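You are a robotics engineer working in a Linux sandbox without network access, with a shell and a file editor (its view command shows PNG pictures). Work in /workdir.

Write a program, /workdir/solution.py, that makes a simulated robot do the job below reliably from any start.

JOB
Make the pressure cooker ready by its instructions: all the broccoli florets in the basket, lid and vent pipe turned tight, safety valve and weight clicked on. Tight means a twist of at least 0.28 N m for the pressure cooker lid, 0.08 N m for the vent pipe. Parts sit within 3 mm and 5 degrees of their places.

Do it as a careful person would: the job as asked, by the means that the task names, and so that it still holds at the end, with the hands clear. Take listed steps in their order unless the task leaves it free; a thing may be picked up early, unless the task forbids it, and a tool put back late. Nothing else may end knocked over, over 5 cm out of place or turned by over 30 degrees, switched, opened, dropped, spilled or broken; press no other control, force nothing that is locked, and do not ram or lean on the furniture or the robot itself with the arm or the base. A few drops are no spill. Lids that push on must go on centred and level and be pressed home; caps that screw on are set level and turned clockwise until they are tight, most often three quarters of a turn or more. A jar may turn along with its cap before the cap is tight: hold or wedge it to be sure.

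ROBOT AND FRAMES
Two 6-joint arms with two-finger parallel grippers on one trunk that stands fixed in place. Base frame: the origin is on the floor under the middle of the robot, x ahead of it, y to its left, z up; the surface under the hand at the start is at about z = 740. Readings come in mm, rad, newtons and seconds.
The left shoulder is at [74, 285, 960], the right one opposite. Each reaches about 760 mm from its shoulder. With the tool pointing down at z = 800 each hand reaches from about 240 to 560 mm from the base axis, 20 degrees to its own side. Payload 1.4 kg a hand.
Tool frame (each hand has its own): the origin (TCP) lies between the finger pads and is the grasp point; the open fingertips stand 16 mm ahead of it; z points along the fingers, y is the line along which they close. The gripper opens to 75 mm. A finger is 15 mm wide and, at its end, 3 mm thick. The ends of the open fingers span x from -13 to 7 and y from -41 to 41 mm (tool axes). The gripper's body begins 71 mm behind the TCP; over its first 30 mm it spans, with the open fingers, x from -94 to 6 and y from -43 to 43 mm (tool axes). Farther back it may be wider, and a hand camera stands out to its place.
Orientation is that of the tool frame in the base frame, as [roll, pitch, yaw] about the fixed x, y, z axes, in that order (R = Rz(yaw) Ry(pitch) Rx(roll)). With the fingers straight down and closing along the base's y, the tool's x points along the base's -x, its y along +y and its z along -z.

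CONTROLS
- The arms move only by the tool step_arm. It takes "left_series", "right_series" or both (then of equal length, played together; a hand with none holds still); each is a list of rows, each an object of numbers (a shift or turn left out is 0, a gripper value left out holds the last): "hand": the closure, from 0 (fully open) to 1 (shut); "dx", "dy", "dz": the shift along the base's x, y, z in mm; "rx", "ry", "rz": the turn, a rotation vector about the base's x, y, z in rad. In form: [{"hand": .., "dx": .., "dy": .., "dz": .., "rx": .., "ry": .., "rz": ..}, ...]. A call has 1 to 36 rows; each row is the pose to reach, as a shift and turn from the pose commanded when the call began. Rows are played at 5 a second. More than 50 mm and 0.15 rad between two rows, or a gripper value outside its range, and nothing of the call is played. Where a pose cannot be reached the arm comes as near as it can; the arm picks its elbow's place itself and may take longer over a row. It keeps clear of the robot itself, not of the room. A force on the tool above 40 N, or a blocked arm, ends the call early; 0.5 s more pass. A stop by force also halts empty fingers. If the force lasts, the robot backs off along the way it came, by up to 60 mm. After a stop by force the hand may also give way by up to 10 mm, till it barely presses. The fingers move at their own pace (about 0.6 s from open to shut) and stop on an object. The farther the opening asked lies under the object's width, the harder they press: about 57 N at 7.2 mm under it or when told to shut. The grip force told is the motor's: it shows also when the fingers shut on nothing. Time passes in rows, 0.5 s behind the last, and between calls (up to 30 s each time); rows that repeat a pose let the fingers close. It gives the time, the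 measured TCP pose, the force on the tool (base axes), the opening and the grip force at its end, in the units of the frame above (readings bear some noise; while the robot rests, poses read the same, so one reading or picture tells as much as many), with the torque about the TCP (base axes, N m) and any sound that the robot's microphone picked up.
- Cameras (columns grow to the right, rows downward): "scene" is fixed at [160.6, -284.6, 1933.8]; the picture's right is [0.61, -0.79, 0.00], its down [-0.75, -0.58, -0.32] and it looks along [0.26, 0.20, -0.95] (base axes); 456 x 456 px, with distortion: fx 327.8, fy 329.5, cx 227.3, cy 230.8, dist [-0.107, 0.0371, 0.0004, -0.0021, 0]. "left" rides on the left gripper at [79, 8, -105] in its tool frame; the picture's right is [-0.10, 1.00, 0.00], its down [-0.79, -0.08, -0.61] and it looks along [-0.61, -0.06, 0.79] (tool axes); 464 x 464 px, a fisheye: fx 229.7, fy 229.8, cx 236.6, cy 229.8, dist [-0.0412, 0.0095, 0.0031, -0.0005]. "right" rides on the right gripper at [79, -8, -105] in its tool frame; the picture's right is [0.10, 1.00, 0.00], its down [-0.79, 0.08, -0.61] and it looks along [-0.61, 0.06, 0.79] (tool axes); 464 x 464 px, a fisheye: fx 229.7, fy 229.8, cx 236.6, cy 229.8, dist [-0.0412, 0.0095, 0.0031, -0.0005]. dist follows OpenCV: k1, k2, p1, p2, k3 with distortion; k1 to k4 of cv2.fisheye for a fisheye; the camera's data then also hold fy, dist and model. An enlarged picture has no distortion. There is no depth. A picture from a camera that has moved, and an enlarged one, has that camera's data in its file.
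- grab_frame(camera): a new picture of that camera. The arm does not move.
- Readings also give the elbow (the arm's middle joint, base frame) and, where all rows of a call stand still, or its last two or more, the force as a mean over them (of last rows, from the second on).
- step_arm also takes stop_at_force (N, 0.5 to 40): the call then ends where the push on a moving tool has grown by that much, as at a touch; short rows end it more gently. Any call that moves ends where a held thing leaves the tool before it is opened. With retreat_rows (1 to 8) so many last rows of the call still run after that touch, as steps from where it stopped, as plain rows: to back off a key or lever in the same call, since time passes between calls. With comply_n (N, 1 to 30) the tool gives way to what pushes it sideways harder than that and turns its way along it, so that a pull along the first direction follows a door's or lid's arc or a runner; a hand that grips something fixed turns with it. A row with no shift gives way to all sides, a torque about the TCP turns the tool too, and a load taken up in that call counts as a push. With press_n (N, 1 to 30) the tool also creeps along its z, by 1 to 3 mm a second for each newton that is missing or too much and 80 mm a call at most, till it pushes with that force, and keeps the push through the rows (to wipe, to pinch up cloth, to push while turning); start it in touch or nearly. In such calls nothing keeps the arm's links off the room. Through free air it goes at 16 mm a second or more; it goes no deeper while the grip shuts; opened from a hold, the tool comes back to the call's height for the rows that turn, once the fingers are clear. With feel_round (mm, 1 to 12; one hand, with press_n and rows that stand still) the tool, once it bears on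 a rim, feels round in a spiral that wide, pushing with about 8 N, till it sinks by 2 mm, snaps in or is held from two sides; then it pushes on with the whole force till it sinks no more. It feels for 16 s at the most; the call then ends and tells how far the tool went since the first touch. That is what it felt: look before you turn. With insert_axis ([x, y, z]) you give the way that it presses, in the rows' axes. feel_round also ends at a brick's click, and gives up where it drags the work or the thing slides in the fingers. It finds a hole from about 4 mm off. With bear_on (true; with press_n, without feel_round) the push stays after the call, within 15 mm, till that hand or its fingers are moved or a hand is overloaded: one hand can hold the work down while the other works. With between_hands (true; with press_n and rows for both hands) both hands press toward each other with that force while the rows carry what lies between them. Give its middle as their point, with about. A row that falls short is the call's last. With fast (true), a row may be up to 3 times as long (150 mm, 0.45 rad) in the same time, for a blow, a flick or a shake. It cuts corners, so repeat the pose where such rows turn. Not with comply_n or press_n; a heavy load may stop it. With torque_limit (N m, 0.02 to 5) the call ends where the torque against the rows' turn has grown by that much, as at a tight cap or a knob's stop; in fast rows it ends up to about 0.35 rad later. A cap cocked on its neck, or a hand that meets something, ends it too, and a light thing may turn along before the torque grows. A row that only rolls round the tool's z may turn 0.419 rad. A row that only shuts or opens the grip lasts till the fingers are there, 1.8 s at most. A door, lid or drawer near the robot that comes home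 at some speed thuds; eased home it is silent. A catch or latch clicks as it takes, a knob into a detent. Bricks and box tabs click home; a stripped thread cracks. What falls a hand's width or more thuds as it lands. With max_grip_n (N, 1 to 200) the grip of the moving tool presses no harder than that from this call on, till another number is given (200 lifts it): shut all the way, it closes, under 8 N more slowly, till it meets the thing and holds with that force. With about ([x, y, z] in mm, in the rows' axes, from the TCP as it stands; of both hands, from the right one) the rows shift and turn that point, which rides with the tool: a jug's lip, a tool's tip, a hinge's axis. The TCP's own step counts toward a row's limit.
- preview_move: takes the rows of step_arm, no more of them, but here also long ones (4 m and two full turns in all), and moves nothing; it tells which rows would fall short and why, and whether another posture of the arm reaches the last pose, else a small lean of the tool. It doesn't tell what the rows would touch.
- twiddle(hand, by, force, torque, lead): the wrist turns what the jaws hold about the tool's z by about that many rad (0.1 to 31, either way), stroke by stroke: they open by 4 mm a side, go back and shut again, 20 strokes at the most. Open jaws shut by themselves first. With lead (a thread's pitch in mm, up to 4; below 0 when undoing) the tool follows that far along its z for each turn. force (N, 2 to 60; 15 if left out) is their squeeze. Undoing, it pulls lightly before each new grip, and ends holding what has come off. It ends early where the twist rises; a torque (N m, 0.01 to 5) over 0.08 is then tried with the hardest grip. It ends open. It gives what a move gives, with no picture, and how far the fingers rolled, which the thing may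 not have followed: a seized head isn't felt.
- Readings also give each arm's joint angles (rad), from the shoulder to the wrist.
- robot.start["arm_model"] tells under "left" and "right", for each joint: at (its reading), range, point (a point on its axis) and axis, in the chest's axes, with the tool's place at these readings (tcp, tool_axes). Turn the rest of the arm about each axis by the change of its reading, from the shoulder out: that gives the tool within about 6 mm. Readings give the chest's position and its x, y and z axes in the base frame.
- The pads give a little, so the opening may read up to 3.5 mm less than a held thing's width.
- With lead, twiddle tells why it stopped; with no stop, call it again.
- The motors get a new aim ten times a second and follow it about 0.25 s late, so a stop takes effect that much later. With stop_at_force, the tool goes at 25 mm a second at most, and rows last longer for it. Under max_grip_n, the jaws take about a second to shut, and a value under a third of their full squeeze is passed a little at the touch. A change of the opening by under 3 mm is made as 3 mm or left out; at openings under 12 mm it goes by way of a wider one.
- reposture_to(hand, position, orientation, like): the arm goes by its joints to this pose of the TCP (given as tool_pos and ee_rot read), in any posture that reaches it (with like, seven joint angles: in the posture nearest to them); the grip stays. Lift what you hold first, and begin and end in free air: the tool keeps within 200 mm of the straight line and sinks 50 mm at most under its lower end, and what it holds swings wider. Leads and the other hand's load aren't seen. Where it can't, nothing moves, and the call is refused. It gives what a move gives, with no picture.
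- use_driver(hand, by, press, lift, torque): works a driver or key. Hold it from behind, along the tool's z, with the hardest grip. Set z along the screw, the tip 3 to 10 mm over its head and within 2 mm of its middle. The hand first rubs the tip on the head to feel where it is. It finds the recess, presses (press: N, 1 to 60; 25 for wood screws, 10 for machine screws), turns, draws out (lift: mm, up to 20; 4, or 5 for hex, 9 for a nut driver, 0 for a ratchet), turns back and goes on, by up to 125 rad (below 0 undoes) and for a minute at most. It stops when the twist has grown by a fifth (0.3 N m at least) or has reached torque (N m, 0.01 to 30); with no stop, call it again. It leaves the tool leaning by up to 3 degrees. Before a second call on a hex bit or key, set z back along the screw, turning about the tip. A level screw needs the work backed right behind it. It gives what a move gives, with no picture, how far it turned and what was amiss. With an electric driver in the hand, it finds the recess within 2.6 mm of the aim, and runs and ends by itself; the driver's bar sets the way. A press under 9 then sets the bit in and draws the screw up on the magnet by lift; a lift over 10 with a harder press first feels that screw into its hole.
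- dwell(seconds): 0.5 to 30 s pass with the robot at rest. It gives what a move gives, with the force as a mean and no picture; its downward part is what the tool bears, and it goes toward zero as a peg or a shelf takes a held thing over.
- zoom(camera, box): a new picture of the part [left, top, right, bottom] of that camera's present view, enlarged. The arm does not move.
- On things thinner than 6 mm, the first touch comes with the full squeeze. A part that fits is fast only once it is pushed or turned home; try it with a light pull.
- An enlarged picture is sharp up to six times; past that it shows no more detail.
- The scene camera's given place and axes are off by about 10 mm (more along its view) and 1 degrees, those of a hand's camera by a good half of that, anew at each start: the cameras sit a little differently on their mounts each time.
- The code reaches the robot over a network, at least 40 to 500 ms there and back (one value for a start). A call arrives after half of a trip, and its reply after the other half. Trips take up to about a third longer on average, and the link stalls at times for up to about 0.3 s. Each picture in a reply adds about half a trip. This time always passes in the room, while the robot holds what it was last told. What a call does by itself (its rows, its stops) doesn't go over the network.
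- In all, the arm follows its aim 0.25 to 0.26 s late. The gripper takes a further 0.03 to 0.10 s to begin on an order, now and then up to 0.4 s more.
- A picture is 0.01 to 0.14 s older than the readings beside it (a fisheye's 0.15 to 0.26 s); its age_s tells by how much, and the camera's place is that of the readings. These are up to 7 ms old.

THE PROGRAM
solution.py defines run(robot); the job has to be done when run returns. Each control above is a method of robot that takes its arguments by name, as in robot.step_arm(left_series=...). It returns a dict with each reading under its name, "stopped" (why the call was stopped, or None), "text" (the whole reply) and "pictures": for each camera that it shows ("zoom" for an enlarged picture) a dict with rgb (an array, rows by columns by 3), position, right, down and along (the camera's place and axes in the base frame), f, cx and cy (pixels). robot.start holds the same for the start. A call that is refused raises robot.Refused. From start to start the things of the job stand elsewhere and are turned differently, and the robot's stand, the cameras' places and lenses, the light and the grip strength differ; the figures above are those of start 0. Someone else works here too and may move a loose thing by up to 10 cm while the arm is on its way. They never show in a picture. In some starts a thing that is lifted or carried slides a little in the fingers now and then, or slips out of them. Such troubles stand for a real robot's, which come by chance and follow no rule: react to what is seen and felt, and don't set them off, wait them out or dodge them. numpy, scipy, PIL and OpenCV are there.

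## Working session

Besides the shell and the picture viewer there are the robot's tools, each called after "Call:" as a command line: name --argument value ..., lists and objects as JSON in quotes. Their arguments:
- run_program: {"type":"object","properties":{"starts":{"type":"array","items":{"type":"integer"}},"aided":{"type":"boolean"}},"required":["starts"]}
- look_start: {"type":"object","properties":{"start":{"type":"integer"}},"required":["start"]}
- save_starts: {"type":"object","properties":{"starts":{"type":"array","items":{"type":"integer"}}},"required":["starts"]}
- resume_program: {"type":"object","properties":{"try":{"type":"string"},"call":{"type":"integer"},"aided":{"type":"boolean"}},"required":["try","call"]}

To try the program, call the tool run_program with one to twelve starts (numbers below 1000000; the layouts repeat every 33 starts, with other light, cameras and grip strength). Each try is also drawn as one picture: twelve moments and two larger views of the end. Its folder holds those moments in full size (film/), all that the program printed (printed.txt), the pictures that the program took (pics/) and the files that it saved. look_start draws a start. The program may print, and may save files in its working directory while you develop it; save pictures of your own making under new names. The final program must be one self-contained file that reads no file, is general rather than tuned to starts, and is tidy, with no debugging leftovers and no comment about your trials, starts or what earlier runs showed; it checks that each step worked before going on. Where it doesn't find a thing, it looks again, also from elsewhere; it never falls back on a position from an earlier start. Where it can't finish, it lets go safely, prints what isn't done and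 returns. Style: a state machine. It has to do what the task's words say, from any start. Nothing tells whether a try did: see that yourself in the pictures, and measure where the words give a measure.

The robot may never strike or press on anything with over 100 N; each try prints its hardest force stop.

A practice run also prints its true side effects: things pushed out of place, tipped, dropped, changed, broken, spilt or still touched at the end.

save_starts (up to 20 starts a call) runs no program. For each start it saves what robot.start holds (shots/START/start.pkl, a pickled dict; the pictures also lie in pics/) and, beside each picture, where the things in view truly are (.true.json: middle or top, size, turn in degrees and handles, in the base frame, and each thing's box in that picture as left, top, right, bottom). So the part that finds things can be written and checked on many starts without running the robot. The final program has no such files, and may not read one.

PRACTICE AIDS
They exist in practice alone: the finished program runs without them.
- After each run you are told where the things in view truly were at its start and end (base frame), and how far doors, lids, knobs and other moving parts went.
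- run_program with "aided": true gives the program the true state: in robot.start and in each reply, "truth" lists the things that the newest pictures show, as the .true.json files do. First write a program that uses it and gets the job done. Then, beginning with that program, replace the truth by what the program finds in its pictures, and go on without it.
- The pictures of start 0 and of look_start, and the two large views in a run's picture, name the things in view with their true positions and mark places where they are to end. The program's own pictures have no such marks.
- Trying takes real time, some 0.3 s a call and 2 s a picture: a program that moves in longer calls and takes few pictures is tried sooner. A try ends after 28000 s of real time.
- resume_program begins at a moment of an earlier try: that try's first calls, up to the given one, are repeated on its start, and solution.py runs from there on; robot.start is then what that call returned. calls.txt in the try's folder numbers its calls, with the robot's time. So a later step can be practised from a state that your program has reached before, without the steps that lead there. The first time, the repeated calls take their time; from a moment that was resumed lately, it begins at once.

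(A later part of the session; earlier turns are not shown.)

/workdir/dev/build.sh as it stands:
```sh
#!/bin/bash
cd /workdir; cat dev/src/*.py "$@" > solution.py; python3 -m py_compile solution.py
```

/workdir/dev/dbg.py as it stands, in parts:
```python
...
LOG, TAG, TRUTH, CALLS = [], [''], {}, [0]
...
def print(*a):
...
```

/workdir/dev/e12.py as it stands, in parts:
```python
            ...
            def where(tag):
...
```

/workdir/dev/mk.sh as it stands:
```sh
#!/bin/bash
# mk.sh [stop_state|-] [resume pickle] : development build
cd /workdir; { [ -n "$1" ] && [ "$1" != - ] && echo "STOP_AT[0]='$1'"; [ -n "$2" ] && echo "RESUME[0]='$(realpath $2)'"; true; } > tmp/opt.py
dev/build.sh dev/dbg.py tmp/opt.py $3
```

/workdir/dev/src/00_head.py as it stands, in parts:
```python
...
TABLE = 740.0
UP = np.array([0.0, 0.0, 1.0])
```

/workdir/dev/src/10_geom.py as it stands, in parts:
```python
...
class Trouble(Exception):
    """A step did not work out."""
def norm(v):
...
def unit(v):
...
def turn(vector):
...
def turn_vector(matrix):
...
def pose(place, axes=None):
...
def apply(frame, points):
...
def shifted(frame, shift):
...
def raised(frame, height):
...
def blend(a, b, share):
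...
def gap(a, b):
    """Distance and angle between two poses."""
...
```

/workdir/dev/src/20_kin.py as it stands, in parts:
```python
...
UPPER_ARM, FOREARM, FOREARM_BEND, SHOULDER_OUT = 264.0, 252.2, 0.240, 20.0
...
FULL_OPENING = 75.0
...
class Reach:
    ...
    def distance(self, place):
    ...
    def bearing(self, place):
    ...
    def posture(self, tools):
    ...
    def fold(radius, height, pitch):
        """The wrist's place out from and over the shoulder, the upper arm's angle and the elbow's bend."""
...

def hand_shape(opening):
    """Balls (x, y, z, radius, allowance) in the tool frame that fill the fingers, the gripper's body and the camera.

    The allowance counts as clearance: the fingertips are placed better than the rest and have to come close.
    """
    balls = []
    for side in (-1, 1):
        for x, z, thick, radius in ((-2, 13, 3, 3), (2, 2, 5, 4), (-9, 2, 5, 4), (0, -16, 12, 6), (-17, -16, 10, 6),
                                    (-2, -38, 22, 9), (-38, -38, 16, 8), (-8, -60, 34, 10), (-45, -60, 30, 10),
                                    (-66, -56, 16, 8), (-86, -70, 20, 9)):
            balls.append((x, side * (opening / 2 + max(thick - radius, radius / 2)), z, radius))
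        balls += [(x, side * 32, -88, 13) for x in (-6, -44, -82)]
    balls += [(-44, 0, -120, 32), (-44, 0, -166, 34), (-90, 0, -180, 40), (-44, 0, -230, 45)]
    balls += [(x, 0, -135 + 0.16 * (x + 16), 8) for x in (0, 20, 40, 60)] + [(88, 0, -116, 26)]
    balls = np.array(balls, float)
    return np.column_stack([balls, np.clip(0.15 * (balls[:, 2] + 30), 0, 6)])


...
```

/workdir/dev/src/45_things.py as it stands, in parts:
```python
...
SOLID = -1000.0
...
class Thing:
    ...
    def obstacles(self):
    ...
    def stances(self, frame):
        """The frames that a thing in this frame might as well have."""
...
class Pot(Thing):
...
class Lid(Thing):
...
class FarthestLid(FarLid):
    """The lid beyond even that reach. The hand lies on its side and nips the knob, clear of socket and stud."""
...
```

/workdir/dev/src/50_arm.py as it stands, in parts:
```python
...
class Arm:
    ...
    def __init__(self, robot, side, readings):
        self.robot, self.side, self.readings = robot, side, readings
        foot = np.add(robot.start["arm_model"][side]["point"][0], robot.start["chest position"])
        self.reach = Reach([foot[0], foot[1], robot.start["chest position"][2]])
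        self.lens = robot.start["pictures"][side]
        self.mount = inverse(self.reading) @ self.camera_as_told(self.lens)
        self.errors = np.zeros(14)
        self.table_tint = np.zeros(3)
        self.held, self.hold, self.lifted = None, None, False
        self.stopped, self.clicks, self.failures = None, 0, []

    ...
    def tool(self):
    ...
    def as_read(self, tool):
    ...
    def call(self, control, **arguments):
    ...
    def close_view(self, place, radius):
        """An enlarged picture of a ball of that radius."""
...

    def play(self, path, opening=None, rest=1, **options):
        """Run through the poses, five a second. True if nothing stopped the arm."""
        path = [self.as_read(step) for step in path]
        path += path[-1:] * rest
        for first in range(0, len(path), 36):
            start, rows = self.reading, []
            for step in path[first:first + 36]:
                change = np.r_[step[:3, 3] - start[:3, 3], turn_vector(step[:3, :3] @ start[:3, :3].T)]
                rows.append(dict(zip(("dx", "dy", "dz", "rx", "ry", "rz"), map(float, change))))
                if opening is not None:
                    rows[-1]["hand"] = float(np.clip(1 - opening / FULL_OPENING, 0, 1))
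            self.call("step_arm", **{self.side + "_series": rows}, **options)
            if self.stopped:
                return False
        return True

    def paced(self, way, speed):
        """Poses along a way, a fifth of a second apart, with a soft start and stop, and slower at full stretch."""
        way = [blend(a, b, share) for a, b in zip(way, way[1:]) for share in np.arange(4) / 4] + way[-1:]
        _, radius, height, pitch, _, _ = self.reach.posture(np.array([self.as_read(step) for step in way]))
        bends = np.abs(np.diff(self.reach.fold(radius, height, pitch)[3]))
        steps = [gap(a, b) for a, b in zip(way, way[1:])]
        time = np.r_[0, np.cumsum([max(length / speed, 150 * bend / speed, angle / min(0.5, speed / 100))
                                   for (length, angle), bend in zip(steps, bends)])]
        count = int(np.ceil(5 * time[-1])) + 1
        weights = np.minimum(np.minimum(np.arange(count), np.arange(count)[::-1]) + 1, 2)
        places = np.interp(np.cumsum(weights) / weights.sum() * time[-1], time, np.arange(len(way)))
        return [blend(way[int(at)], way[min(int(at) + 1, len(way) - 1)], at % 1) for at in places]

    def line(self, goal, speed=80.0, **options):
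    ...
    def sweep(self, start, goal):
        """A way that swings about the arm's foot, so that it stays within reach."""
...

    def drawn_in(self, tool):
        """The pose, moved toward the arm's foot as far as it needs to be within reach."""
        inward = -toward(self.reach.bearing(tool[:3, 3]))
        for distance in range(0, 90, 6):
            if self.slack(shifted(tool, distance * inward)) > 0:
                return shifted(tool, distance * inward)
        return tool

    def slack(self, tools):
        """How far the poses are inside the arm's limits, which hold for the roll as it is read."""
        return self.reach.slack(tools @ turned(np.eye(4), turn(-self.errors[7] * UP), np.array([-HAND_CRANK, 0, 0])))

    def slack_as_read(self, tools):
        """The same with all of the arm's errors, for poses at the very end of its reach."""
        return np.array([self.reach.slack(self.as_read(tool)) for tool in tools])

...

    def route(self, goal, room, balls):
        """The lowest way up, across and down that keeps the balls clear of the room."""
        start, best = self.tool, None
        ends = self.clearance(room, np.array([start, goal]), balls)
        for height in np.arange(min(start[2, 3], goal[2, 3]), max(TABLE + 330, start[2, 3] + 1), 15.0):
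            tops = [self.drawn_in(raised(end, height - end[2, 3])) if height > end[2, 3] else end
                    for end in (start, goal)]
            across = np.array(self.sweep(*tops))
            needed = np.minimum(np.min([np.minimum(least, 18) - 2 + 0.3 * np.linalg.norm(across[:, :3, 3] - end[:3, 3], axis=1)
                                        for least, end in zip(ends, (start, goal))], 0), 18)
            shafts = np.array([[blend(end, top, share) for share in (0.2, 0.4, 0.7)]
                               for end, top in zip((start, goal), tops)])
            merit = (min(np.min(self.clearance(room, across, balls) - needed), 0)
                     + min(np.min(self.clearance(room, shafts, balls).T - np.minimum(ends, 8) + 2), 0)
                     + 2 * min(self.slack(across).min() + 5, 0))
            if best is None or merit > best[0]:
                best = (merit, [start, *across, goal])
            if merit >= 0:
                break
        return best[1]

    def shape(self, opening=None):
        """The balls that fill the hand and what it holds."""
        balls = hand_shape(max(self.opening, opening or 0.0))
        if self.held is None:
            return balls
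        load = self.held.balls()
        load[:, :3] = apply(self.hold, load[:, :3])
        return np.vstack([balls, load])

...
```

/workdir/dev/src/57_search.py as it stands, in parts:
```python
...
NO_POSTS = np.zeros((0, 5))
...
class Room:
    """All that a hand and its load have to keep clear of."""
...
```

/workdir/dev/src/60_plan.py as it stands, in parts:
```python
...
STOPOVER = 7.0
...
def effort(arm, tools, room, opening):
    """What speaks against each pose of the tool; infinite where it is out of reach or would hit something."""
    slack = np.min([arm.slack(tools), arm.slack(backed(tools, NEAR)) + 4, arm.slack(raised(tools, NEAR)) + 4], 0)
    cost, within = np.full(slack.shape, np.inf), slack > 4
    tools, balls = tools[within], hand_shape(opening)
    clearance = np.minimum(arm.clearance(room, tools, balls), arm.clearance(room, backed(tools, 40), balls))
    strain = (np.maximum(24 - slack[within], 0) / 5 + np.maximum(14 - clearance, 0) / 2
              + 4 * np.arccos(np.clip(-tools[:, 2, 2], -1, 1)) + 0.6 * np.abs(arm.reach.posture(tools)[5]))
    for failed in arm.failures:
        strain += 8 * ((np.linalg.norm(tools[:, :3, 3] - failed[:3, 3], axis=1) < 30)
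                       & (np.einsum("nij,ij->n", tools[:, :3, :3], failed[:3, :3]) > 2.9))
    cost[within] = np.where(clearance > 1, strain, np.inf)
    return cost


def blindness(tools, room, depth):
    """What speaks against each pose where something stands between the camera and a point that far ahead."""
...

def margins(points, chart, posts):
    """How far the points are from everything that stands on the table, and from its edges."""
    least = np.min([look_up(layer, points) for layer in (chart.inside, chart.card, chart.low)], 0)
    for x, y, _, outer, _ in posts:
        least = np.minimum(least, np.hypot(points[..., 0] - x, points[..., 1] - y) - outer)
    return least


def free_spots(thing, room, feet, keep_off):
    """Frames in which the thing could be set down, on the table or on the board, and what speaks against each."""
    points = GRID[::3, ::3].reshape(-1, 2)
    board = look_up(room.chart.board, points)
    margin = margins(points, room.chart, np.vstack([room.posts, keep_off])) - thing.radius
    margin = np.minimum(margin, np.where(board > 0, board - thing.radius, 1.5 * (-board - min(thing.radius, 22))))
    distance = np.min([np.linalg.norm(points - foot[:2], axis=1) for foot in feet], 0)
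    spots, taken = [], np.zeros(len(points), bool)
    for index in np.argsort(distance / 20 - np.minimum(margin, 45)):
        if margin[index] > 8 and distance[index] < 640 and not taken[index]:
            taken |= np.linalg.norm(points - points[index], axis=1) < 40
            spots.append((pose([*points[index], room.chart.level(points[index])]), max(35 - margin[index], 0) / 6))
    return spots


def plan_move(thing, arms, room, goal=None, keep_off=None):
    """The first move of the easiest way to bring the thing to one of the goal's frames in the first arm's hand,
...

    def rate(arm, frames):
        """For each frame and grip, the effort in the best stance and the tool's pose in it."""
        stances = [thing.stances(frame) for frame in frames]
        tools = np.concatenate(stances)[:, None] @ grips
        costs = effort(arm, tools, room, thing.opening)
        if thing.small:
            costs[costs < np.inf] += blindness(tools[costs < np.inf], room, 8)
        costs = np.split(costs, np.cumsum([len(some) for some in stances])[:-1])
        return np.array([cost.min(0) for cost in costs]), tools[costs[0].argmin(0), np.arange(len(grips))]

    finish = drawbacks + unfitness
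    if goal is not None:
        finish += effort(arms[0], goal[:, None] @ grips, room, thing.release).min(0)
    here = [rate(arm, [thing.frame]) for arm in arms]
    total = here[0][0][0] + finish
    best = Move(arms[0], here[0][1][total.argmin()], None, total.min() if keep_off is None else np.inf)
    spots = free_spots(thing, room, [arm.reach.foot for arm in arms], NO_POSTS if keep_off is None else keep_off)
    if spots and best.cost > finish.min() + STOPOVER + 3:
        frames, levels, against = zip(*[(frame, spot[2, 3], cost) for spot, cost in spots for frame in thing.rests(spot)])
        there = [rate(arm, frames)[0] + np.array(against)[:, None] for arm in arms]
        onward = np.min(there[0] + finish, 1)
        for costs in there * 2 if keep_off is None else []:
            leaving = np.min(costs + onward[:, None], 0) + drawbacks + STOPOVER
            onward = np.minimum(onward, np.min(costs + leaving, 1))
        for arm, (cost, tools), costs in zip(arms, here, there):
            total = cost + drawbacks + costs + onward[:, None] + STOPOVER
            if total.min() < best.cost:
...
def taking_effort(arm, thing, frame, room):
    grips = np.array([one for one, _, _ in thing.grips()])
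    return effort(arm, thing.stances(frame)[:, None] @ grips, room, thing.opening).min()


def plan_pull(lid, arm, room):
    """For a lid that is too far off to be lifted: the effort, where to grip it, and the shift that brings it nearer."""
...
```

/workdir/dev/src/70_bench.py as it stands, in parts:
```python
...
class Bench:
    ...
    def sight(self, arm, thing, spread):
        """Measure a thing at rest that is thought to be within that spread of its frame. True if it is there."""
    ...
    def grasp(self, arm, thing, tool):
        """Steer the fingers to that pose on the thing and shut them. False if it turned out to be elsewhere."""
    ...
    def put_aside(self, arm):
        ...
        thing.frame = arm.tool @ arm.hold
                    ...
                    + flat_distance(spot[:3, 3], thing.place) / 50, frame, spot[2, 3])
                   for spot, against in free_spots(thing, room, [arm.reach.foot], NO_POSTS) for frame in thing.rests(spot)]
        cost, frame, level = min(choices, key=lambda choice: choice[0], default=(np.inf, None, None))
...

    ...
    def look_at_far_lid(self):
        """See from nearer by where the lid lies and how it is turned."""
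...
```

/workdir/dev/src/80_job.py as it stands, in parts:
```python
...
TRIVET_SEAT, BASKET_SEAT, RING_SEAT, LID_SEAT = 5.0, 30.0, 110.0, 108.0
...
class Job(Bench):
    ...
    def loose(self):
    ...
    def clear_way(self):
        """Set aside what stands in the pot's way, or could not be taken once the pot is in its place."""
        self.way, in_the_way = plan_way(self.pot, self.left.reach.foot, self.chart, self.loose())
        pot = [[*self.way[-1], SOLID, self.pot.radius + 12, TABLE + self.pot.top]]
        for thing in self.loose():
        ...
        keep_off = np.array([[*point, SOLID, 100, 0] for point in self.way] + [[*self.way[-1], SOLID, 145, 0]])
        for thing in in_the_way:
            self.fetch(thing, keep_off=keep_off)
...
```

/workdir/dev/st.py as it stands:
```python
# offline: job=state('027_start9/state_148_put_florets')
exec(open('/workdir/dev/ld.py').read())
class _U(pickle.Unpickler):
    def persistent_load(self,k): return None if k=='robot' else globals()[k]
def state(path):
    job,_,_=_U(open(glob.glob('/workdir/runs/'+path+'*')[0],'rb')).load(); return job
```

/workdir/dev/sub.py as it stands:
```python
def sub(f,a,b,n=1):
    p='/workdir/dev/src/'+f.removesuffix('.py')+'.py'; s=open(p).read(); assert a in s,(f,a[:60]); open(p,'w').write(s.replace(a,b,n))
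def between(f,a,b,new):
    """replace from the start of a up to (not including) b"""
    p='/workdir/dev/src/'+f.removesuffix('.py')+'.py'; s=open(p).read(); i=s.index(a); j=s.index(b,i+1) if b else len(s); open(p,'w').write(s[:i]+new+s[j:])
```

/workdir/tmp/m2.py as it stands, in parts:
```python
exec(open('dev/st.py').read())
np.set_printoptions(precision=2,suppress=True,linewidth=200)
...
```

```bash
cd /workdir && grep -l 'out of reach,' runs/0{27,28,29,30,33}_*/debug.txt | while read f; do echo $f $(grep -c 'out of reach,' $f); done; cat > tmp/ed.py <<'EOF'
import sys; sys.path.insert(0,'/workdir/dev')
from sub import *
between('20_kin','    def slack(self, tools):','\n\ndef hand_shape','''    def slack(self, tools, wrist_error=0.0, roll_error=0.0):
        """How far the poses are inside the arm's limits, in mm (a hundredth of a rad counts as one)."""
        _, radius, height, pitch, side, roll = self.posture(tools)
        out, up, shoulder, bend = self.fold(radius, height, pitch)
        elbow = bend + FOREARM_BEND
        wrist = np.pi - pitch - shoulder - elbow - wrist_error
        joints = [2.95 - elbow, shoulder + 0.6, 1.5 - abs(wrist), 1.35 - abs(side), 1.96 - abs(roll + roll_error)]
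        return np.min([UPPER_ARM + FOREARM - 7 - np.hypot(out, up), out - 110, 100 * np.min(joints, 0)], 0)
''')
sub('50_arm','''self.stopped, self.clicks, self.failures = None, 0, []''','''self.stopped, self.at_limit, self.clicks, self.failures = None, False, 0, []''')
between('50_arm','    def play(self, path','    def paced(','''    def send(self, start, path, opening=None, **options):
        """Command the steps from the start to each pose of the path."""
        rows = []
        for step in path:
            change = np.r_[step[:3, 3] - start[:3, 3], turn_vector(step[:3, :3] @ start[:3, :3].T)]
            rows.append(dict(zip(("dx", "dy", "dz", "rx", "ry", "rz"), map(float, change))))
            if opening is not None:
                rows[-1]["hand"] = float(np.clip(1 - opening / FULL_OPENING, 0, 1))
        reply = self.call("step_arm", **{self.side + "_series": rows}, **options)
        self.at_limit = "at its end" in reply.get("text", "")
        return "out of reach" not in reply.get("text", "")

    def play(self, path, opening=None, rest=1, **options):
        """Run through the poses, five a second. True if nothing stopped the arm.

        A joint at its end is freed with a longer first step; a command that the arm cannot follow is taken back.
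        """
        path = [self.as_read(step) for step in path]
        while self.at_limit and len(path) > 1 and np.less(gap(path[1], self.reading), (30, 0.12)).all():
            path.pop(0)
        path += path[-1:] * rest
        for first in range(0, len(path), 36):
            part = path[first:first + 36]
            reachable = self.send(self.reading, part, opening, **options)
            lag = gap(self.reading, part[-1])[0]
            if not self.stopped and lag > (35 if reachable else 15):
                if reachable:
                    self.send(part[-1], [blend(part[-1], self.reading, share) for share in np.linspace(0, 1, 8)])
                self.stopped = "it fell short by %.0f mm" % lag
            if self.stopped:
                return False
        return True

''')
between('50_arm','    def drawn_in(self','    def slack_as_read','''    def drawn_in(self, tools):
        """The poses, moved toward the arm's foot as far as they need to be within reach."""
        drawn, inward = np.array(tools), unit((self.reach.foot - tools[..., :3, 3]) * [1, 1, 0])
        for _ in range(12):
            slack = self.slack(drawn)
            if np.all(slack >= 0):
                break
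            drawn[..., :3, 3] += inward * np.where(slack < 0, np.minimum(1.5 - slack, 12), 0)[..., None]
        return np.where((slack < 0)[..., None, None], tools, drawn)

    def slack(self, tools):
        """How far the poses are inside the arm's limits, which hold for the joints as they are read."""
        return self.reach.slack(tools, self.errors[5], self.errors[7])

''')
between('50_arm','    def route(self','    def shape(','''    def route(self, goal, room, balls):
        """The lowest way up, across and down that keeps the balls clear of the room."""
        ends, best = np.array([self.tool, goal]), (-np.inf, None)
        heights = np.arange(ends[:, 2, 3].min(), max(TABLE + 330, ends[0, 2, 3] + 1), 15.0)
        rises = np.maximum(heights - ends[:, 2, 3:], 0)
        shafts = np.array([[raised(end, rise) for rise in some] for end, some in zip(ends, rises)])
        shafts[rises > 0] = self.drawn_in(shafts[rises > 0])
        clear = self.clearance(room, shafts, balls)
        for top in range(len(heights)):
            across = np.array(self.sweep(*shafts[:, top]))
            away = np.linalg.norm(across[:, :3, 3] - ends[:, None, :3, 3], axis=2)
            needed = np.minimum(np.min(np.minimum(clear[:, :1], 18) - 2 + 0.3 * away, 0), 18)
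            merit = np.minimum([np.min(self.clearance(room, across, balls) - needed),
                                clear[1, :top + 1].min() - min(clear[1, 0], 8) + 2,
                                2 * (self.slack(across[1:]).min() + 2)], 0).sum()
            if merit > best[0]:
                best = (merit, [*shafts[0, :top], *across, *shafts[1, :top][::-1]])
            if merit >= 0:
                break
        if best[0] < -1: print("   route merit", best[0], clear[:, 0], goal[:3, 3])
        if best[0] < -14:
            self.failures.append(goal)
            raise Trouble("the %s arm finds no clear way" % self.side)
        return best[1]

''')
sub('60_plan','''    strain = (''','''    exits = np.array([raised(tools, height) for height in (50, 100, 150)])
    cramped = (clearance > 1) & (exits[..., 2, 3] < TABLE + 220) & (arm.slack(exits) < 0)
    leaving = np.full(cramped.shape, np.inf)
    leaving[cramped] = arm.clearance(room, arm.drawn_in(exits[cramped]), balls)
    clearance = np.minimum(clearance, leaving.min(0) - 14)
    strain = (''')
sub('60_plan','''    def rate(arm, frames):''','''    def rate(arm, frames, room):''')
sub('60_plan','''here = [rate(arm, [thing.frame]) for arm in arms]''','''here = [rate(arm, [thing.frame], room) for arm in arms]''')
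sub('60_plan','''    spots = free_spots(thing, room, [arm.reach.foot for arm in arms], NO_POSTS if keep_off is None else keep_off)''',
'''    later = room if keep_off is None else Room(room.chart, [room.posts, keep_off])
    spots = free_spots(thing, later, [arm.reach.foot for arm in arms])''')
sub('60_plan','''rate(arm, frames)[0]''','''rate(arm, frames, later)[0]''')
sub('60_plan','''def free_spots(thing, room, feet, keep_off):''','''def free_spots(thing, room, feet):''')
sub('60_plan','''np.vstack([room.posts, keep_off])) - thing.radius''','''room.posts) - thing.radius''')
sub('70_bench','''free_spots(thing, room, [arm.reach.foot], NO_POSTS)''','''free_spots(thing, room, [arm.reach.foot])''')
between('80_job','''        pot = [[*self.way[-1], SOLID''','''        for thing in in_the_way:''','''        cooker = [[*self.way[-1], SOLID, self.lid.radius + 6, TABLE + LID_SEAT + 25]]
        for thing in self.loose():
            room = self.room(thing, self.pot, *self.aboard)
            free, beside = (min(taking_effort(arm, thing, thing.frame, one) for arm in self.arms)
                            for one in (room, Room(self.chart, [room.posts, cooker])))
            if thing not in in_the_way and beside > free + STOPOVER:
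                in_the_way.append(thing)
            if beside > free + 1: print("   shadow", thing.name, free, beside)
        print("   way", self.way[-1], self.left.reach.distance(self.way[-1]), [one.name for one in in_the_way])
        keep_off = np.array([[*point, SOLID, 100, 0] for point in self.way] + [[*self.way[-1], SOLID, 145, 0]] + cooker)
''')
EOF
python3 tmp/ed.py; dev/mk.sh -; cat dev/ld.py | head -20; cat > tmp/m3.py <<'EOF'
exec(open('dev/st.py').read())
import time
np.set_printoptions(precision=1,suppress=True,linewidth=200)
for f in sorted(glob.glob('runs/0[23]*/state_*_clear_way.pkl')):
    r=f.split('/')[1]
    if r[:3] not in('028','029','030','033','027','026'): continue
    try:
        job=state(f[5:-4])
    except Exception as e: print(f,e); continue
    for a in job.arms: a.at_limit=False
    print(f[5:]); t=time.time()
    def fetch(thing,goal=None,keep_off=None):
        m=plan_move(thing,job.arms,job.room(thing),goal,keep_off); print('     move',thing.name,m and (m.arm.side,round(m.cost,1),m.spot[0][:3,3]))
    job.fetch=fetch
    try: job.clear_way()
    except Exception as e: print('  EXC',repr(e))
EOF
python3 tmp/m3.py 2>&1 | cut -c1-150
```

```text
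runs/027_start43/debug.txt 2
runs/028_start33/debug.txt 1
runs/029_start9/debug.txt 3
runs/030_start67/debug.txt 3
runs/033_start4/debug.txt 29
import sys, pickle, glob; sys.path.insert(0,'/workdir'); sys.path.insert(0,'/workdir/dev')
import numpy as np, cv2
np.set_printoptions(precision=2, suppress=True, linewidth=200)
for f in sorted(glob.glob('/workdir/dev/src/*.py')): exec(compile(open(f).read(),f,'exec'))
from mont import mont
class FakeArm(Arm):
    reading=None; opening=None
    def __init__(self,side,mount,errors=None):
        self.side=side; self.reach=Reach([60,300 if side=='left' else -300,960]); self.mount=mount; self.errors=np.zeros(14) if errors is None else errors
def load(run,shared=False):
    L=pickle.load(open('/workdir/runs/%s/log.pkl'%run,'rb')); arms={}
    for e in L:
        if 'pic' not in e: continue
        e['pic']['rgb']=cv2.imdecode(e['pic']['rgb'],1); e['run']=run
        a=arms.setdefault(e['side'],FakeArm(e['side'],e['mount'])) if shared else FakeArm(e['side'],e['mount'],e.get('errors'))
        a.reading=e['tool']; a.opening=e['opening']; e['arm']=a
        e['v']=View(e['pic'],a)
    return L
def truths(L):
    T={}
026_start10/state_032_clear_way.pkl
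   shadow lid 0.7321856934470514 inf
   shadow trivet 0.3807021509400172 inf
   way [418. 294.] 358.3536381844058 ['lid', 'trivet']
     move lid ('left', np.float64(7.8), array([364., 618., 740.]))
     move trivet ('left', np.float64(8.0), array([400., 582., 740.]))
026_start34/state_048_clear_way.pkl
   shadow lid 3.928371916384952 5.546695577680867
   shadow trivet 0.3129917531862301 inf
   shadow floret 0.314987349769586 2.203140479087818
   way [424. 252.] 367.4225496618301 ['trivet']
     move trivet ('left', np.float64(8.1), array([454., 537., 740.]))
026_start7/state_032_clear_way.pkl
   shadow lid 3.165933268180059 5.086794684810977
   shadow trivet 0.6381790793143465 inf
   shadow safety valve 0.031196837813477547 3.0852411760307885
   shadow floret 0.4774201396798322 1.8792932455563611
   way [418. 408.] 374.0315628392877 ['trivet']
     move trivet ('left', np.float64(10.8), array([463., 672., 740.]))
027_start37/state_032_clear_way.pkl
   shadow trivet 0.3981094096275489 inf
   shadow safety valve 0.3106771615634582 6.279866914761064
   way [382. 294.] 321.95406504655284 ['trivet']
     move trivet ('left', np.float64(8.0), array([373., 564., 740.]))
027_start40/state_032_clear_way.pkl
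   shadow trivet 0.6382031014663477 inf
   shadow safety valve 0.029808409339443013 3.082823648505082
   shadow floret 0.47849097193816914 3.117398398124506
   way [418. 402.] 372.4944026425095 ['trivet']
     move trivet ('left', np.float64(10.8), array([463., 663., 740.]))
027_start43/state_032_clear_way.pkl
   shadow lid 0.7243661970866698 inf
   shadow trivet 0.38053451874935534 inf
   way [418. 300.] 357.9000139703825 ['lid', 'trivet']
     move lid ('left', np.float64(8.1), array([373., 609., 740.]))
     move trivet ('left', np.float64(8.0), array([454., 609., 740.]))
027_start9/state_032_clear_way.pkl
   shadow trivet 0.3246431834277053 inf
   shadow safety valve 0.04432963052669865 1.324041810804711
   shadow floret 0.04372845176368514 1.0875715827029993
   way [418. 240.] 363.1903633082794 ['trivet']
     move trivet ('left', np.float64(8.0), array([436., 546., 740.]))
029_start40/state_032_clear_way.pkl
   shadow trivet 0.6379890182671236 inf
   shadow safety valve 0.030183051014552376 3.083575414976915
   shadow floret 0.4780153885089723 3.142348079184383
   way [418. 402.] 372.4944026425095 ['trivet']
     move trivet ('left', np.float64(10.8), array([463., 663., 740.]))
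029_start9/state_032_clear_way.pkl
   shadow trivet 0.32495180951790525 inf
   shadow safety valve 0.04324663529408673 1.3252162461125128
   way [418. 240.] 363.1903633082794 ['trivet']
     move trivet ('left', np.float64(8.0), array([436., 546., 740.]))
030_start4/state_032_clear_way.pkl
   shadow trivet 0.39715628820778975 inf
   shadow safety valve 0.3617553368354747 5.786909985244427
   way [382. 294.] 322.15587841912804 ['trivet']
     move trivet ('left', np.float64(8.0), array([373., 564., 740.]))
030_start41/state_032_clear_way.pkl
   shadow trivet 0.29600596341844176 inf
   shadow safety valve 0.003427924379023936 4.119786902030558
   way [412. 252.] 355.18565567882945 ['trivet', 'safety valve']
     move trivet ('left', np.float64(7.9), array([364., 519., 740.]))
     move safety valve ('left', np.float64(7.0), array([337., 528., 740.]))
030_start6/state_077_clear_way.pkl
   shadow trivet 0.3268135548756266 inf
   shadow safety valve 1.0940124603794394 6.64832677950608
   shadow floret 0.1861811028198179 1.3703553309939553
   way [412. 348.] 355.230685611477 ['trivet']
     move trivet ('left', np.float64(7.9), array([418., 618., 740.]))
033_start36/state_032_clear_way.pkl
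   shadow trivet 0.3212210326829255 inf
   way [406. 396.] 359.2370387362639 ['trivet']
     move trivet ('left', np.float64(8.3), array([373., 663., 740.]))
033_start4/state_032_clear_way.pkl
   shadow trivet 0.39772480895327894 inf
   shadow safety valve 0.3621267098012185 5.9723595714855335
   way [382. 294.] 322.15587841912804 ['trivet']
     move trivet ('left', np.float64(8.0), array([373., 564., 740.]))
033_start67/state_051_clear_way.pkl
   shadow trivet 0.31010383594167856 inf
   shadow floret 0.33025362157182686 2.203097922570276
   way [436. 252.] 378.95225292904644 ['trivet']
     move trivet ('left', np.float64(8.1), array([499., 537., 740.]))
```

```bash
cd /workdir && cat > tmp/ed.py <<'EOF'
import sys; sys.path.insert(0,'/workdir/dev')
from sub import *
sub('80_job','''        cooker = [[*self.way[-1], SOLID, self.lid.radius + 6, TABLE + LID_SEAT + 25]]
''','''        pot, lid = Pot(), Lid()
        pot.frame = pose([*self.way[-1], TABLE], turn(self.left.reach.bearing(self.way[-1]) * UP))
        lid.frame = raised(pot.frame, LID_SEAT)
        cooker = np.vstack([pot.obstacles(), lid.obstacles()])
''')
sub('80_job','''keep_off = np.array([[*point, SOLID, 100, 0] for point in self.way] + [[*self.way[-1], SOLID, 145, 0]] + cooker)''',
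'''keep_off = np.vstack([[[*point, SOLID, 100, 0] for point in self.way], [*self.way[-1], SOLID, 145, 0], cooker])''')
sub('80_job','beside > free + STOPOVER','beside > free + 6')
sub('60_plan','''def margins(points''','''def grip_effort(arm, thing, tools, room):
    """The effort of taking the thing with each pose of the tool. A small thing has to be in sight."""
    costs = effort(arm, tools, room, thing.opening)
    if thing.small:
        costs[costs < np.inf] += blindness(tools[costs < np.inf], room, 8)
    return costs


def margins(points''')
sub('60_plan','''        costs = effort(arm, tools, room, thing.opening)
        if thing.small:
            costs[costs < np.inf] += blindness(tools[costs < np.inf], room, 8)
        costs = np.split(costs, np.cumsum''','''        costs = np.split(grip_effort(arm, thing, tools, room), np.cumsum''')
sub('60_plan','''    return effort(arm, thing.stances(frame)[:, None] @ grips, room, thing.opening).min()''','''    return grip_effort(arm, thing, thing.stances(frame)[:, None] @ grips, room).min()''')
EOF
python3 tmp/ed.py; dev/mk.sh -; python3 tmp/m3.py 2>&1 | grep -v trivet.*inf | grep -v 'move trivet' | cut -c1-110; cat dev/e12.py
```

```text
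026_start10/state_032_clear_way.pkl
   shadow lid 0.7321856934470514 7.956192043119603
   way [418. 294.] 358.3536381844058 ['lid', 'trivet']
     move lid ('left', np.float64(7.8), array([364., 618., 740.]))
026_start34/state_048_clear_way.pkl
   way [424. 252.] 367.4225496618301 ['trivet']
026_start7/state_032_clear_way.pkl
   shadow safety valve 0.031196837813477547 2.2533892609938646
   way [418. 408.] 374.0315628392877 ['trivet']
027_start37/state_032_clear_way.pkl
   shadow safety valve 0.3106771615634582 4.489104970371943
   way [382. 294.] 321.95406504655284 ['trivet']
027_start40/state_032_clear_way.pkl
   shadow safety valve 0.029808409339443013 1.9991964770750483
   way [418. 402.] 372.4944026425095 ['trivet']
027_start43/state_032_clear_way.pkl
   shadow lid 0.7243661970866698 8.877606030664186
   way [418. 300.] 357.9000139703825 ['lid', 'trivet']
     move lid ('left', np.float64(8.1), array([373., 609., 740.]))
027_start9/state_032_clear_way.pkl
   shadow safety valve 0.04432963052669865 1.2440024227088922
   way [418. 240.] 363.1903633082794 ['trivet']
029_start40/state_032_clear_way.pkl
   shadow safety valve 0.030183051014552376 1.999874034527842
   way [418. 402.] 372.4944026425095 ['trivet']
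029_start9/state_032_clear_way.pkl
   shadow safety valve 0.04324663529408673 1.2451017388370054
   way [418. 240.] 363.1903633082794 ['trivet']
030_start4/state_032_clear_way.pkl
   shadow safety valve 0.3617553368354747 3.8802822369826098
   way [382. 294.] 322.15587841912804 ['trivet']
030_start41/state_032_clear_way.pkl
   shadow safety valve 0.003427924379023936 3.084615573480271
   way [412. 252.] 355.18565567882945 ['trivet', 'safety valve']
     move safety valve ('left', np.float64(7.0), array([337., 528., 740.]))
030_start6/state_077_clear_way.pkl
   shadow safety valve 1.0940124603794394 8.19891596265361
   way [412. 348.] 355.230685611477 ['trivet', 'safety valve']
     move safety valve ('left', np.float64(9.1), array([355., 546., 740.]))
033_start36/state_032_clear_way.pkl
   way [406. 396.] 359.2370387362639 ['trivet']
033_start4/state_032_clear_way.pkl
   shadow safety valve 0.3621267098012185 4.0858243856830185
   way [382. 294.] 322.15587841912804 ['trivet']
033_start67/state_051_clear_way.pkl
   way [436. 252.] 378.95225292904644 ['trivet']
def carry_out(job, state):
    job.look_around(); arm = job.left; TAG[0] = 'test'
    fl = sorted(job.florets, key=lambda f: f.place[1])
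    def attempt(f, yaw, squeeze):
        try:
            job.inspect(f); f.squeeze = squeeze
            for _ in range(3):
                tool = f.frame @ grip([-9 * np.sin(rad(yaw)) ** 2, 0, 20], 7, 0, yaw)
                if effort(arm, tool[None], job.room(f), f.opening)[0] == np.inf: print('  skip', yaw); return
                if job.take(arm, f, tool): break
            home, level = f.frame @ np.eye(4), f.level
            def where(tag):
                arm.view(); t = min([t for t in LOG[-1]['truth'] if 'floret' in t['name']], key=lambda t: norm(arm.tool[:3, 3] - t['centre']))
                print('**' if tag == 'b' else '  ', tag, 'yaw', yaw, 'sq', squeeze, 'open %.1f f %.1f' % (arm.opening, arm.readings['left_gripper_force']), apply(inverse(arm.tool), t['centre']), t['yaw'], t['tilt'])
            where('a'); a = arm.tool
            arm.follow([a, raised(a, 110), shifted(a, [0, 130, 110]), raised(a, 110), a], 120.0)
            where('b')
            arm.steer(raised(a, -30), 30.0); job.let_go(arm, f.release)
        except Trouble as t:
            print('** yaw', yaw, 'sq', squeeze, str(t)[-90:-40]); job.free_hand(arm)
    for yaw in (0, 20, -20, 40, -40): attempt(fl[1], yaw, 4.0)
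    for yaw in (40, -40): attempt(fl[1], yaw, 10.0)
    attempt(fl[2], 0, 15.0); attempt(fl[0], 0, 55.0)
    job.park(arm)
```

```bash
cd /workdir && cat > tmp/ed.py <<'EOF'
import sys; sys.path.insert(0,'/workdir/dev')
from sub import *
sub('80_job','''cooker = np.vstack([pot.obstacles(), lid.obstacles()])''','''cooker = np.vstack([pot.obstacles(), lid.obstacles()]) + [0, 0, 0, 14, 0]''')
EOF
python3 tmp/ed.py; dev/mk.sh -; python3 tmp/m3.py 2>&1 | grep -v trivet.*inf | grep -v 'move trivet' | grep -v '^   way'| cut -c1-110 | tr -s ' ' | paste -s | sed 's/\t0/\n0/g; s/state_..._clear_way.pkl//g; s/np.float64//g; s/\(\.[0-9]\)[0-9]*/\1/g'; sed -i 's/print(.now.,arm.tool/if m is None: print(None); continue\n    print(m.cost);print("now",arm.tool/' tmp/m1.py; python3 tmp/m1.py | head -20
```

```text
026_start10/	 shadow lid 0.7 inf	 move lid ('left', (7.8), array([364., 618., 740.]))
026_start34/	 shadow lid 3.9 5.5	 shadow floret 0.3 1.8
026_start7/	 shadow lid 3.1 5.0	 shadow safety valve 0.0 3.0
027_start37/	 shadow safety valve 0.3 inf	 shadow floret 0.0 1.1	 move safety valve ('left', (7.3), array([346., 636., 740.]))
027_start40/	 shadow lid 3.1 5.4	 shadow safety valve 0.0 3.0
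027_start43/	 shadow lid 0.7 inf	 move lid ('left', (8.1), array([373., 609., 740.]))
027_start9/	 shadow safety valve 0.0 1.4	 shadow floret 0.0 1.0
029_start40/	 shadow lid 3.1 5.4	 shadow safety valve 0.0 3.0	 shadow floret 0.4 1.4
029_start9/	 shadow safety valve 0.0 1.4
030_start4/	 shadow safety valve 0.3 inf	 shadow floret 0.0 1.1	 move safety valve ('left', (7.4), array([346., 636., 740.]))
030_start41/	 shadow safety valve 0.0 6.9	 move safety valve ('left', (7.0), array([337., 528., 740.]))
030_start6/	 shadow safety valve 1.0 inf	 shadow floret 0.1 1.2	 move safety valve ('left', (9.1), array([355., 546., 740.]))
033_start36/	 shadow floret 0.3 1.4
033_start4/	 shadow safety valve 0.3 inf	 shadow floret 0.0 1.1	 move safety valve ('left', (7.4), array([346., 636., 740.]))
033_start67/	 shadow lid 3.5 5.7	 shadow floret 0.3 2.1
21.564143715042057
now [490.  334.2 880.6] [ 14.5 477.7  67.  -10.4 -13.3  55.6]
tool [530.8 327.  764.4] [ 18.7 495.5 -84.8 -12.4 -32.9  68.9] 17.647144926715555
hover [530.6 361.3 813.6] [ 22.4 507.4 -35.6 -14.7 -32.1  64.6] -1.1751881871806313 drawn [527.9 361.  813.6] 1.2544145554417963
   [490.  334.2 880.6] [ 14.5 477.7  67.  -10.4 -13.3  55.6] -2.5 [9.1]
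   [490.  334.2 880.6] [ 14.5 477.7  67.  -10.4 -13.3  55.6] -2.5 [9.1]
   [490.  334.2 880.6] [ 14.5 477.7  67.  -10.4 -13.3  55.6] -2.5 [9.1]
   [490.  334.2 880.6] [ 14.5 477.7  67.  -10.4 -13.3  55.6] -2.5 [9.1]
   [490.  334.2 880.6] [ 14.5 477.7  67.  -10.4 -13.3  55.6] -2.5 [9.1]
   [477.8 333.2 888.6] [ 14.7 465.6  75.  -10.5 -13.2  55.3] 0.5 [8.2]
   [465.4 332.2 903.6] [ 15.  453.4  90.  -10.5 -13.2  55.1] 0.2 [19.]
   [467.6 336.  903.6] [ 17.3 454.   82.5 -11.8 -17.8  57. ] -0.1 [19.5]
   [470.4 340.9 903.6] [ 19.6 454.7  74.  -13.1 -22.4  58.9] -0.1 [21.]
   [473.7 347.  903.6] [ 21.9 455.3  64.6 -14.4 -27.   60.8] 0.1 [23.5]
   [477.5 354.4 903.6] [ 24.2 455.9  54.4 -15.7 -31.6  62.7] 0.5 [24.9]
   [490.8 356.1 888.6] [ 23.7 468.7  39.4 -15.4 -31.7  63.2] 0.3 [18.]
   [500.9 357.4 873.6] [ 23.3 478.5  24.4 -15.2 -31.8  63.6] 0.6 [8.4]
   [509.6 358.6 858.6] [ 23.1 487.    9.4 -15.1 -31.9  63.9] 0.7 [15.5]
   [517.  359.5 843.6] [ 22.8 494.1  -5.6 -14.9 -31.9  64.2] 0.9 [20.2]
   [523.5 360.4 828.6] [ 22.6 500.5 -20.6 -14.8 -32.   64.4] 0.7 [23.4]
```

```bash
cd /workdir && sed -i 's/for height in (50, 100, 150)\])/for height in range(45, 166, 30)])/' dev/src/60_plan.py; python3 dev/see.py 033_start44 21 22 29 30 -b
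```

```text
(no output)
```

View /workdir/tmp/a.png

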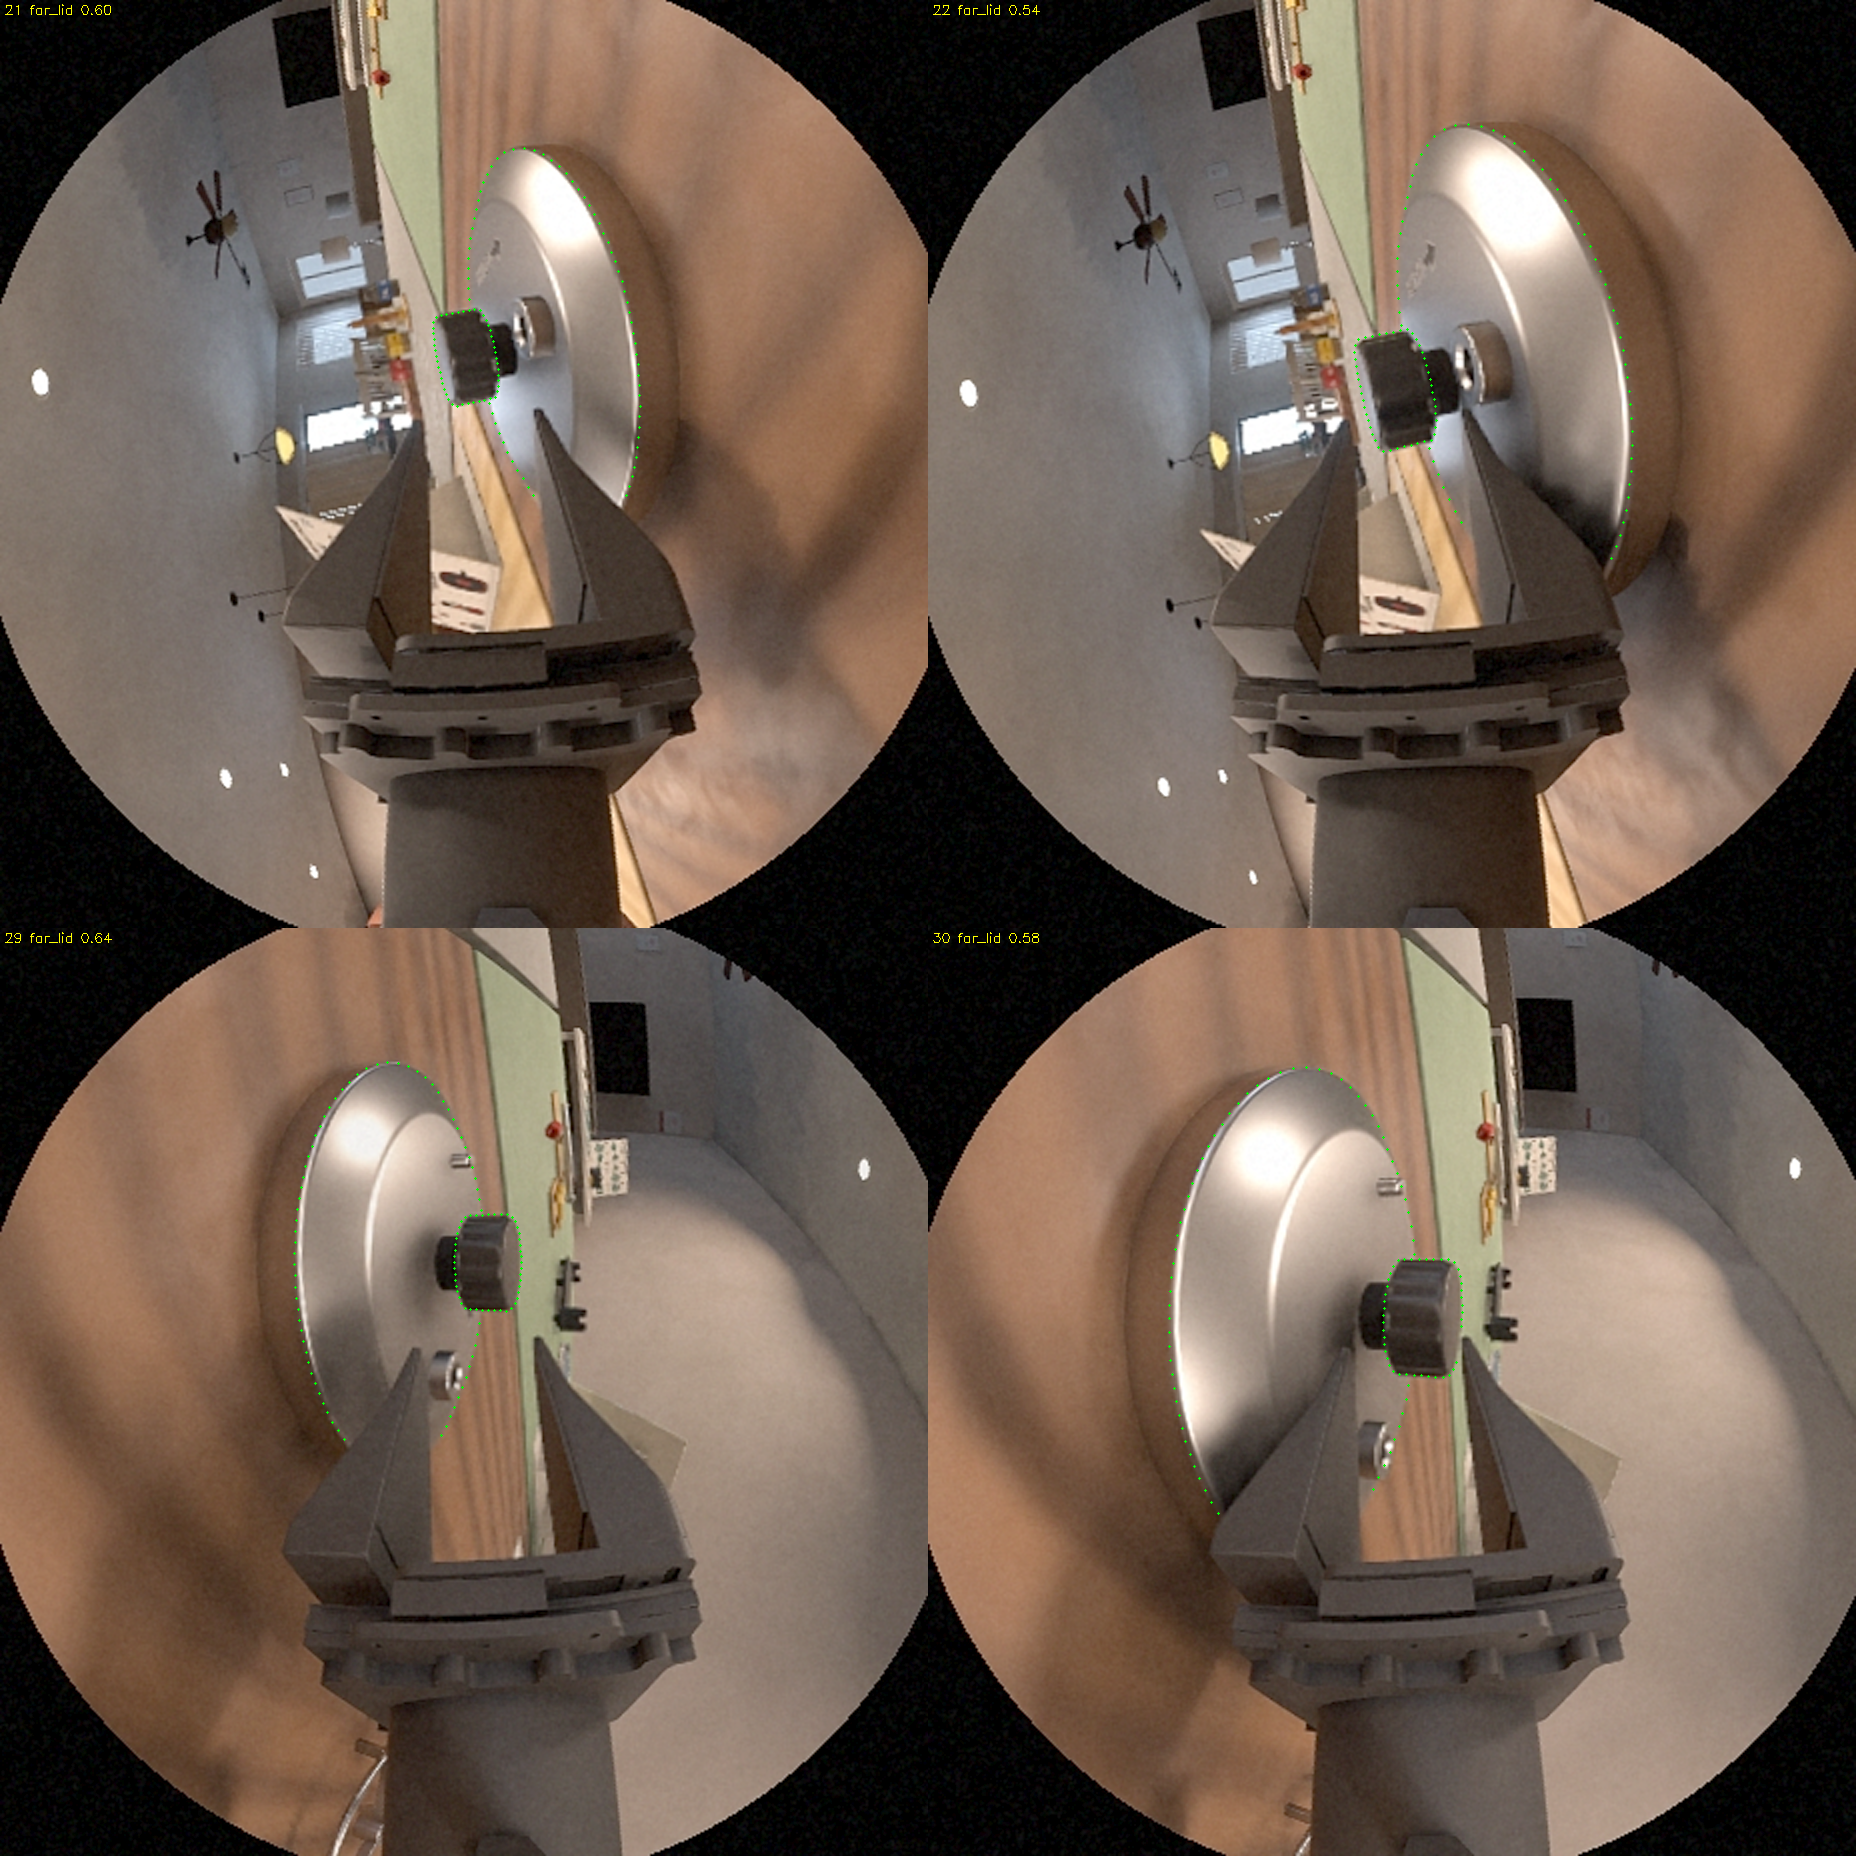

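```bash
cd /workdir && cat > dev/e13.py <<'EOF'
def carry_out(job, state):
    arm = job.left; TAG[0] = 'test'
    for a in job.arms: a.at_limit = False
    job.look_at_far_lid()
    lid = FarthestLid(); lid.frame = job.lid.frame
    cost, tool, shift = plan_pull(lid, arm, job.room(job.lid))
    def look(tag):
        v = arm.close_view(apply(arm.tool, [0, 0, 25]), 55)
        t = [t for t in LOG[-1]['truth'] or [] if t['name'].endswith('lid')]
        print('  ', tag, '#%d' % v.index, 'tool', arm.tool[:3, 3], 'post', np.degrees(arm.reach.posture(arm.tool)[3:]), 'F', arm.force, 'open %.1f' % arm.opening, [(x['centre'], x['yaw'], x['tilt']) for x in t])
    shut = arm.shut
    def shut2(s):
        look('before'); shut(s); look('shut')
    arm.shut = shut2
    if job.grasp(arm, lid, tool):
        a = arm.tool
        for k in range(1, 9):
            ok = arm.line(shifted(a, unit(shift) * 5 * k), 16.0); look('pull %d' % (5 * k))
            if not ok: break
EOF
dev/mk.sh - runs/033_start44/state_032_draw_lid.pkl dev/e13.py
```

```text
(no output)
```

Call:
resume_program --try "033_start44" --call 32 --aided true

```text
start 44: the program ran to its end; ended at 95 s after 19 calls; force stops 0; side effects: none; picture: runs/034_start44/film.png
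truly, at the start (base frame, mm): pressure cooker pot middle [620.0, 60.0, 797.0], turned -90.0 degrees; steamer trivet middle [554.0, 275.0, 752.0], turned -93.0 degrees; steamer basket middle [474.0, -146.0, 777.0], turned -90.0 degrees; broccoli floret middle [430.0, 135.0, 768.0], turned -90.0 degrees; broccoli floret middle [430.0, 60.0, 769.0], turned -90.0 degrees; broccoli floret middle [430.0, -15.0, 768.0], turned -90.0 degrees; sealing ring middle [653.0, -333.0, 759.0], turned -84.0 degrees; pressure cooker lid middle [790.0, 476.0, 769.0], turned 52.0 degrees; safety valve middle [513.0, 461.0, 750.0], turned 28.0 degrees; vent pipe middle [445.0, -260.0, 748.0], turned 116.0 degrees; pressure weight middle [456.0, -341.0, 756.0], turned -167.0 degrees; valve holder middle [460.0, 410.0, 744.0], turned -90.0 degrees
truly, at the end (base frame, mm): pressure cooker pot middle [620.0, 60.0, 797.0], turned -90.0 degrees; steamer trivet middle [554.0, 275.0, 752.0], turned -93.0 degrees; steamer basket middle [474.0, -146.0, 777.0], turned -90.0 degrees; broccoli floret middle [430.0, 135.0, 768.0], turned -90.0 degrees; broccoli floret middle [430.0, 60.0, 769.0], turned -90.0 degrees; broccoli floret middle [430.0, -15.0, 768.0], turned -90.0 degrees; sealing ring middle [653.0, -333.0, 759.0], turned -84.0 degrees; pressure cooker lid middle [805.0, 480.0, 769.0], turned 52.0 degrees; vent pipe middle [445.0, -260.0, 748.0], turned 116.0 degrees; pressure weight middle [456.0, -341.0, 756.0], turned -167.0 degrees; valve holder middle [460.0, 410.0, 744.0], turned -90.0 degrees
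```

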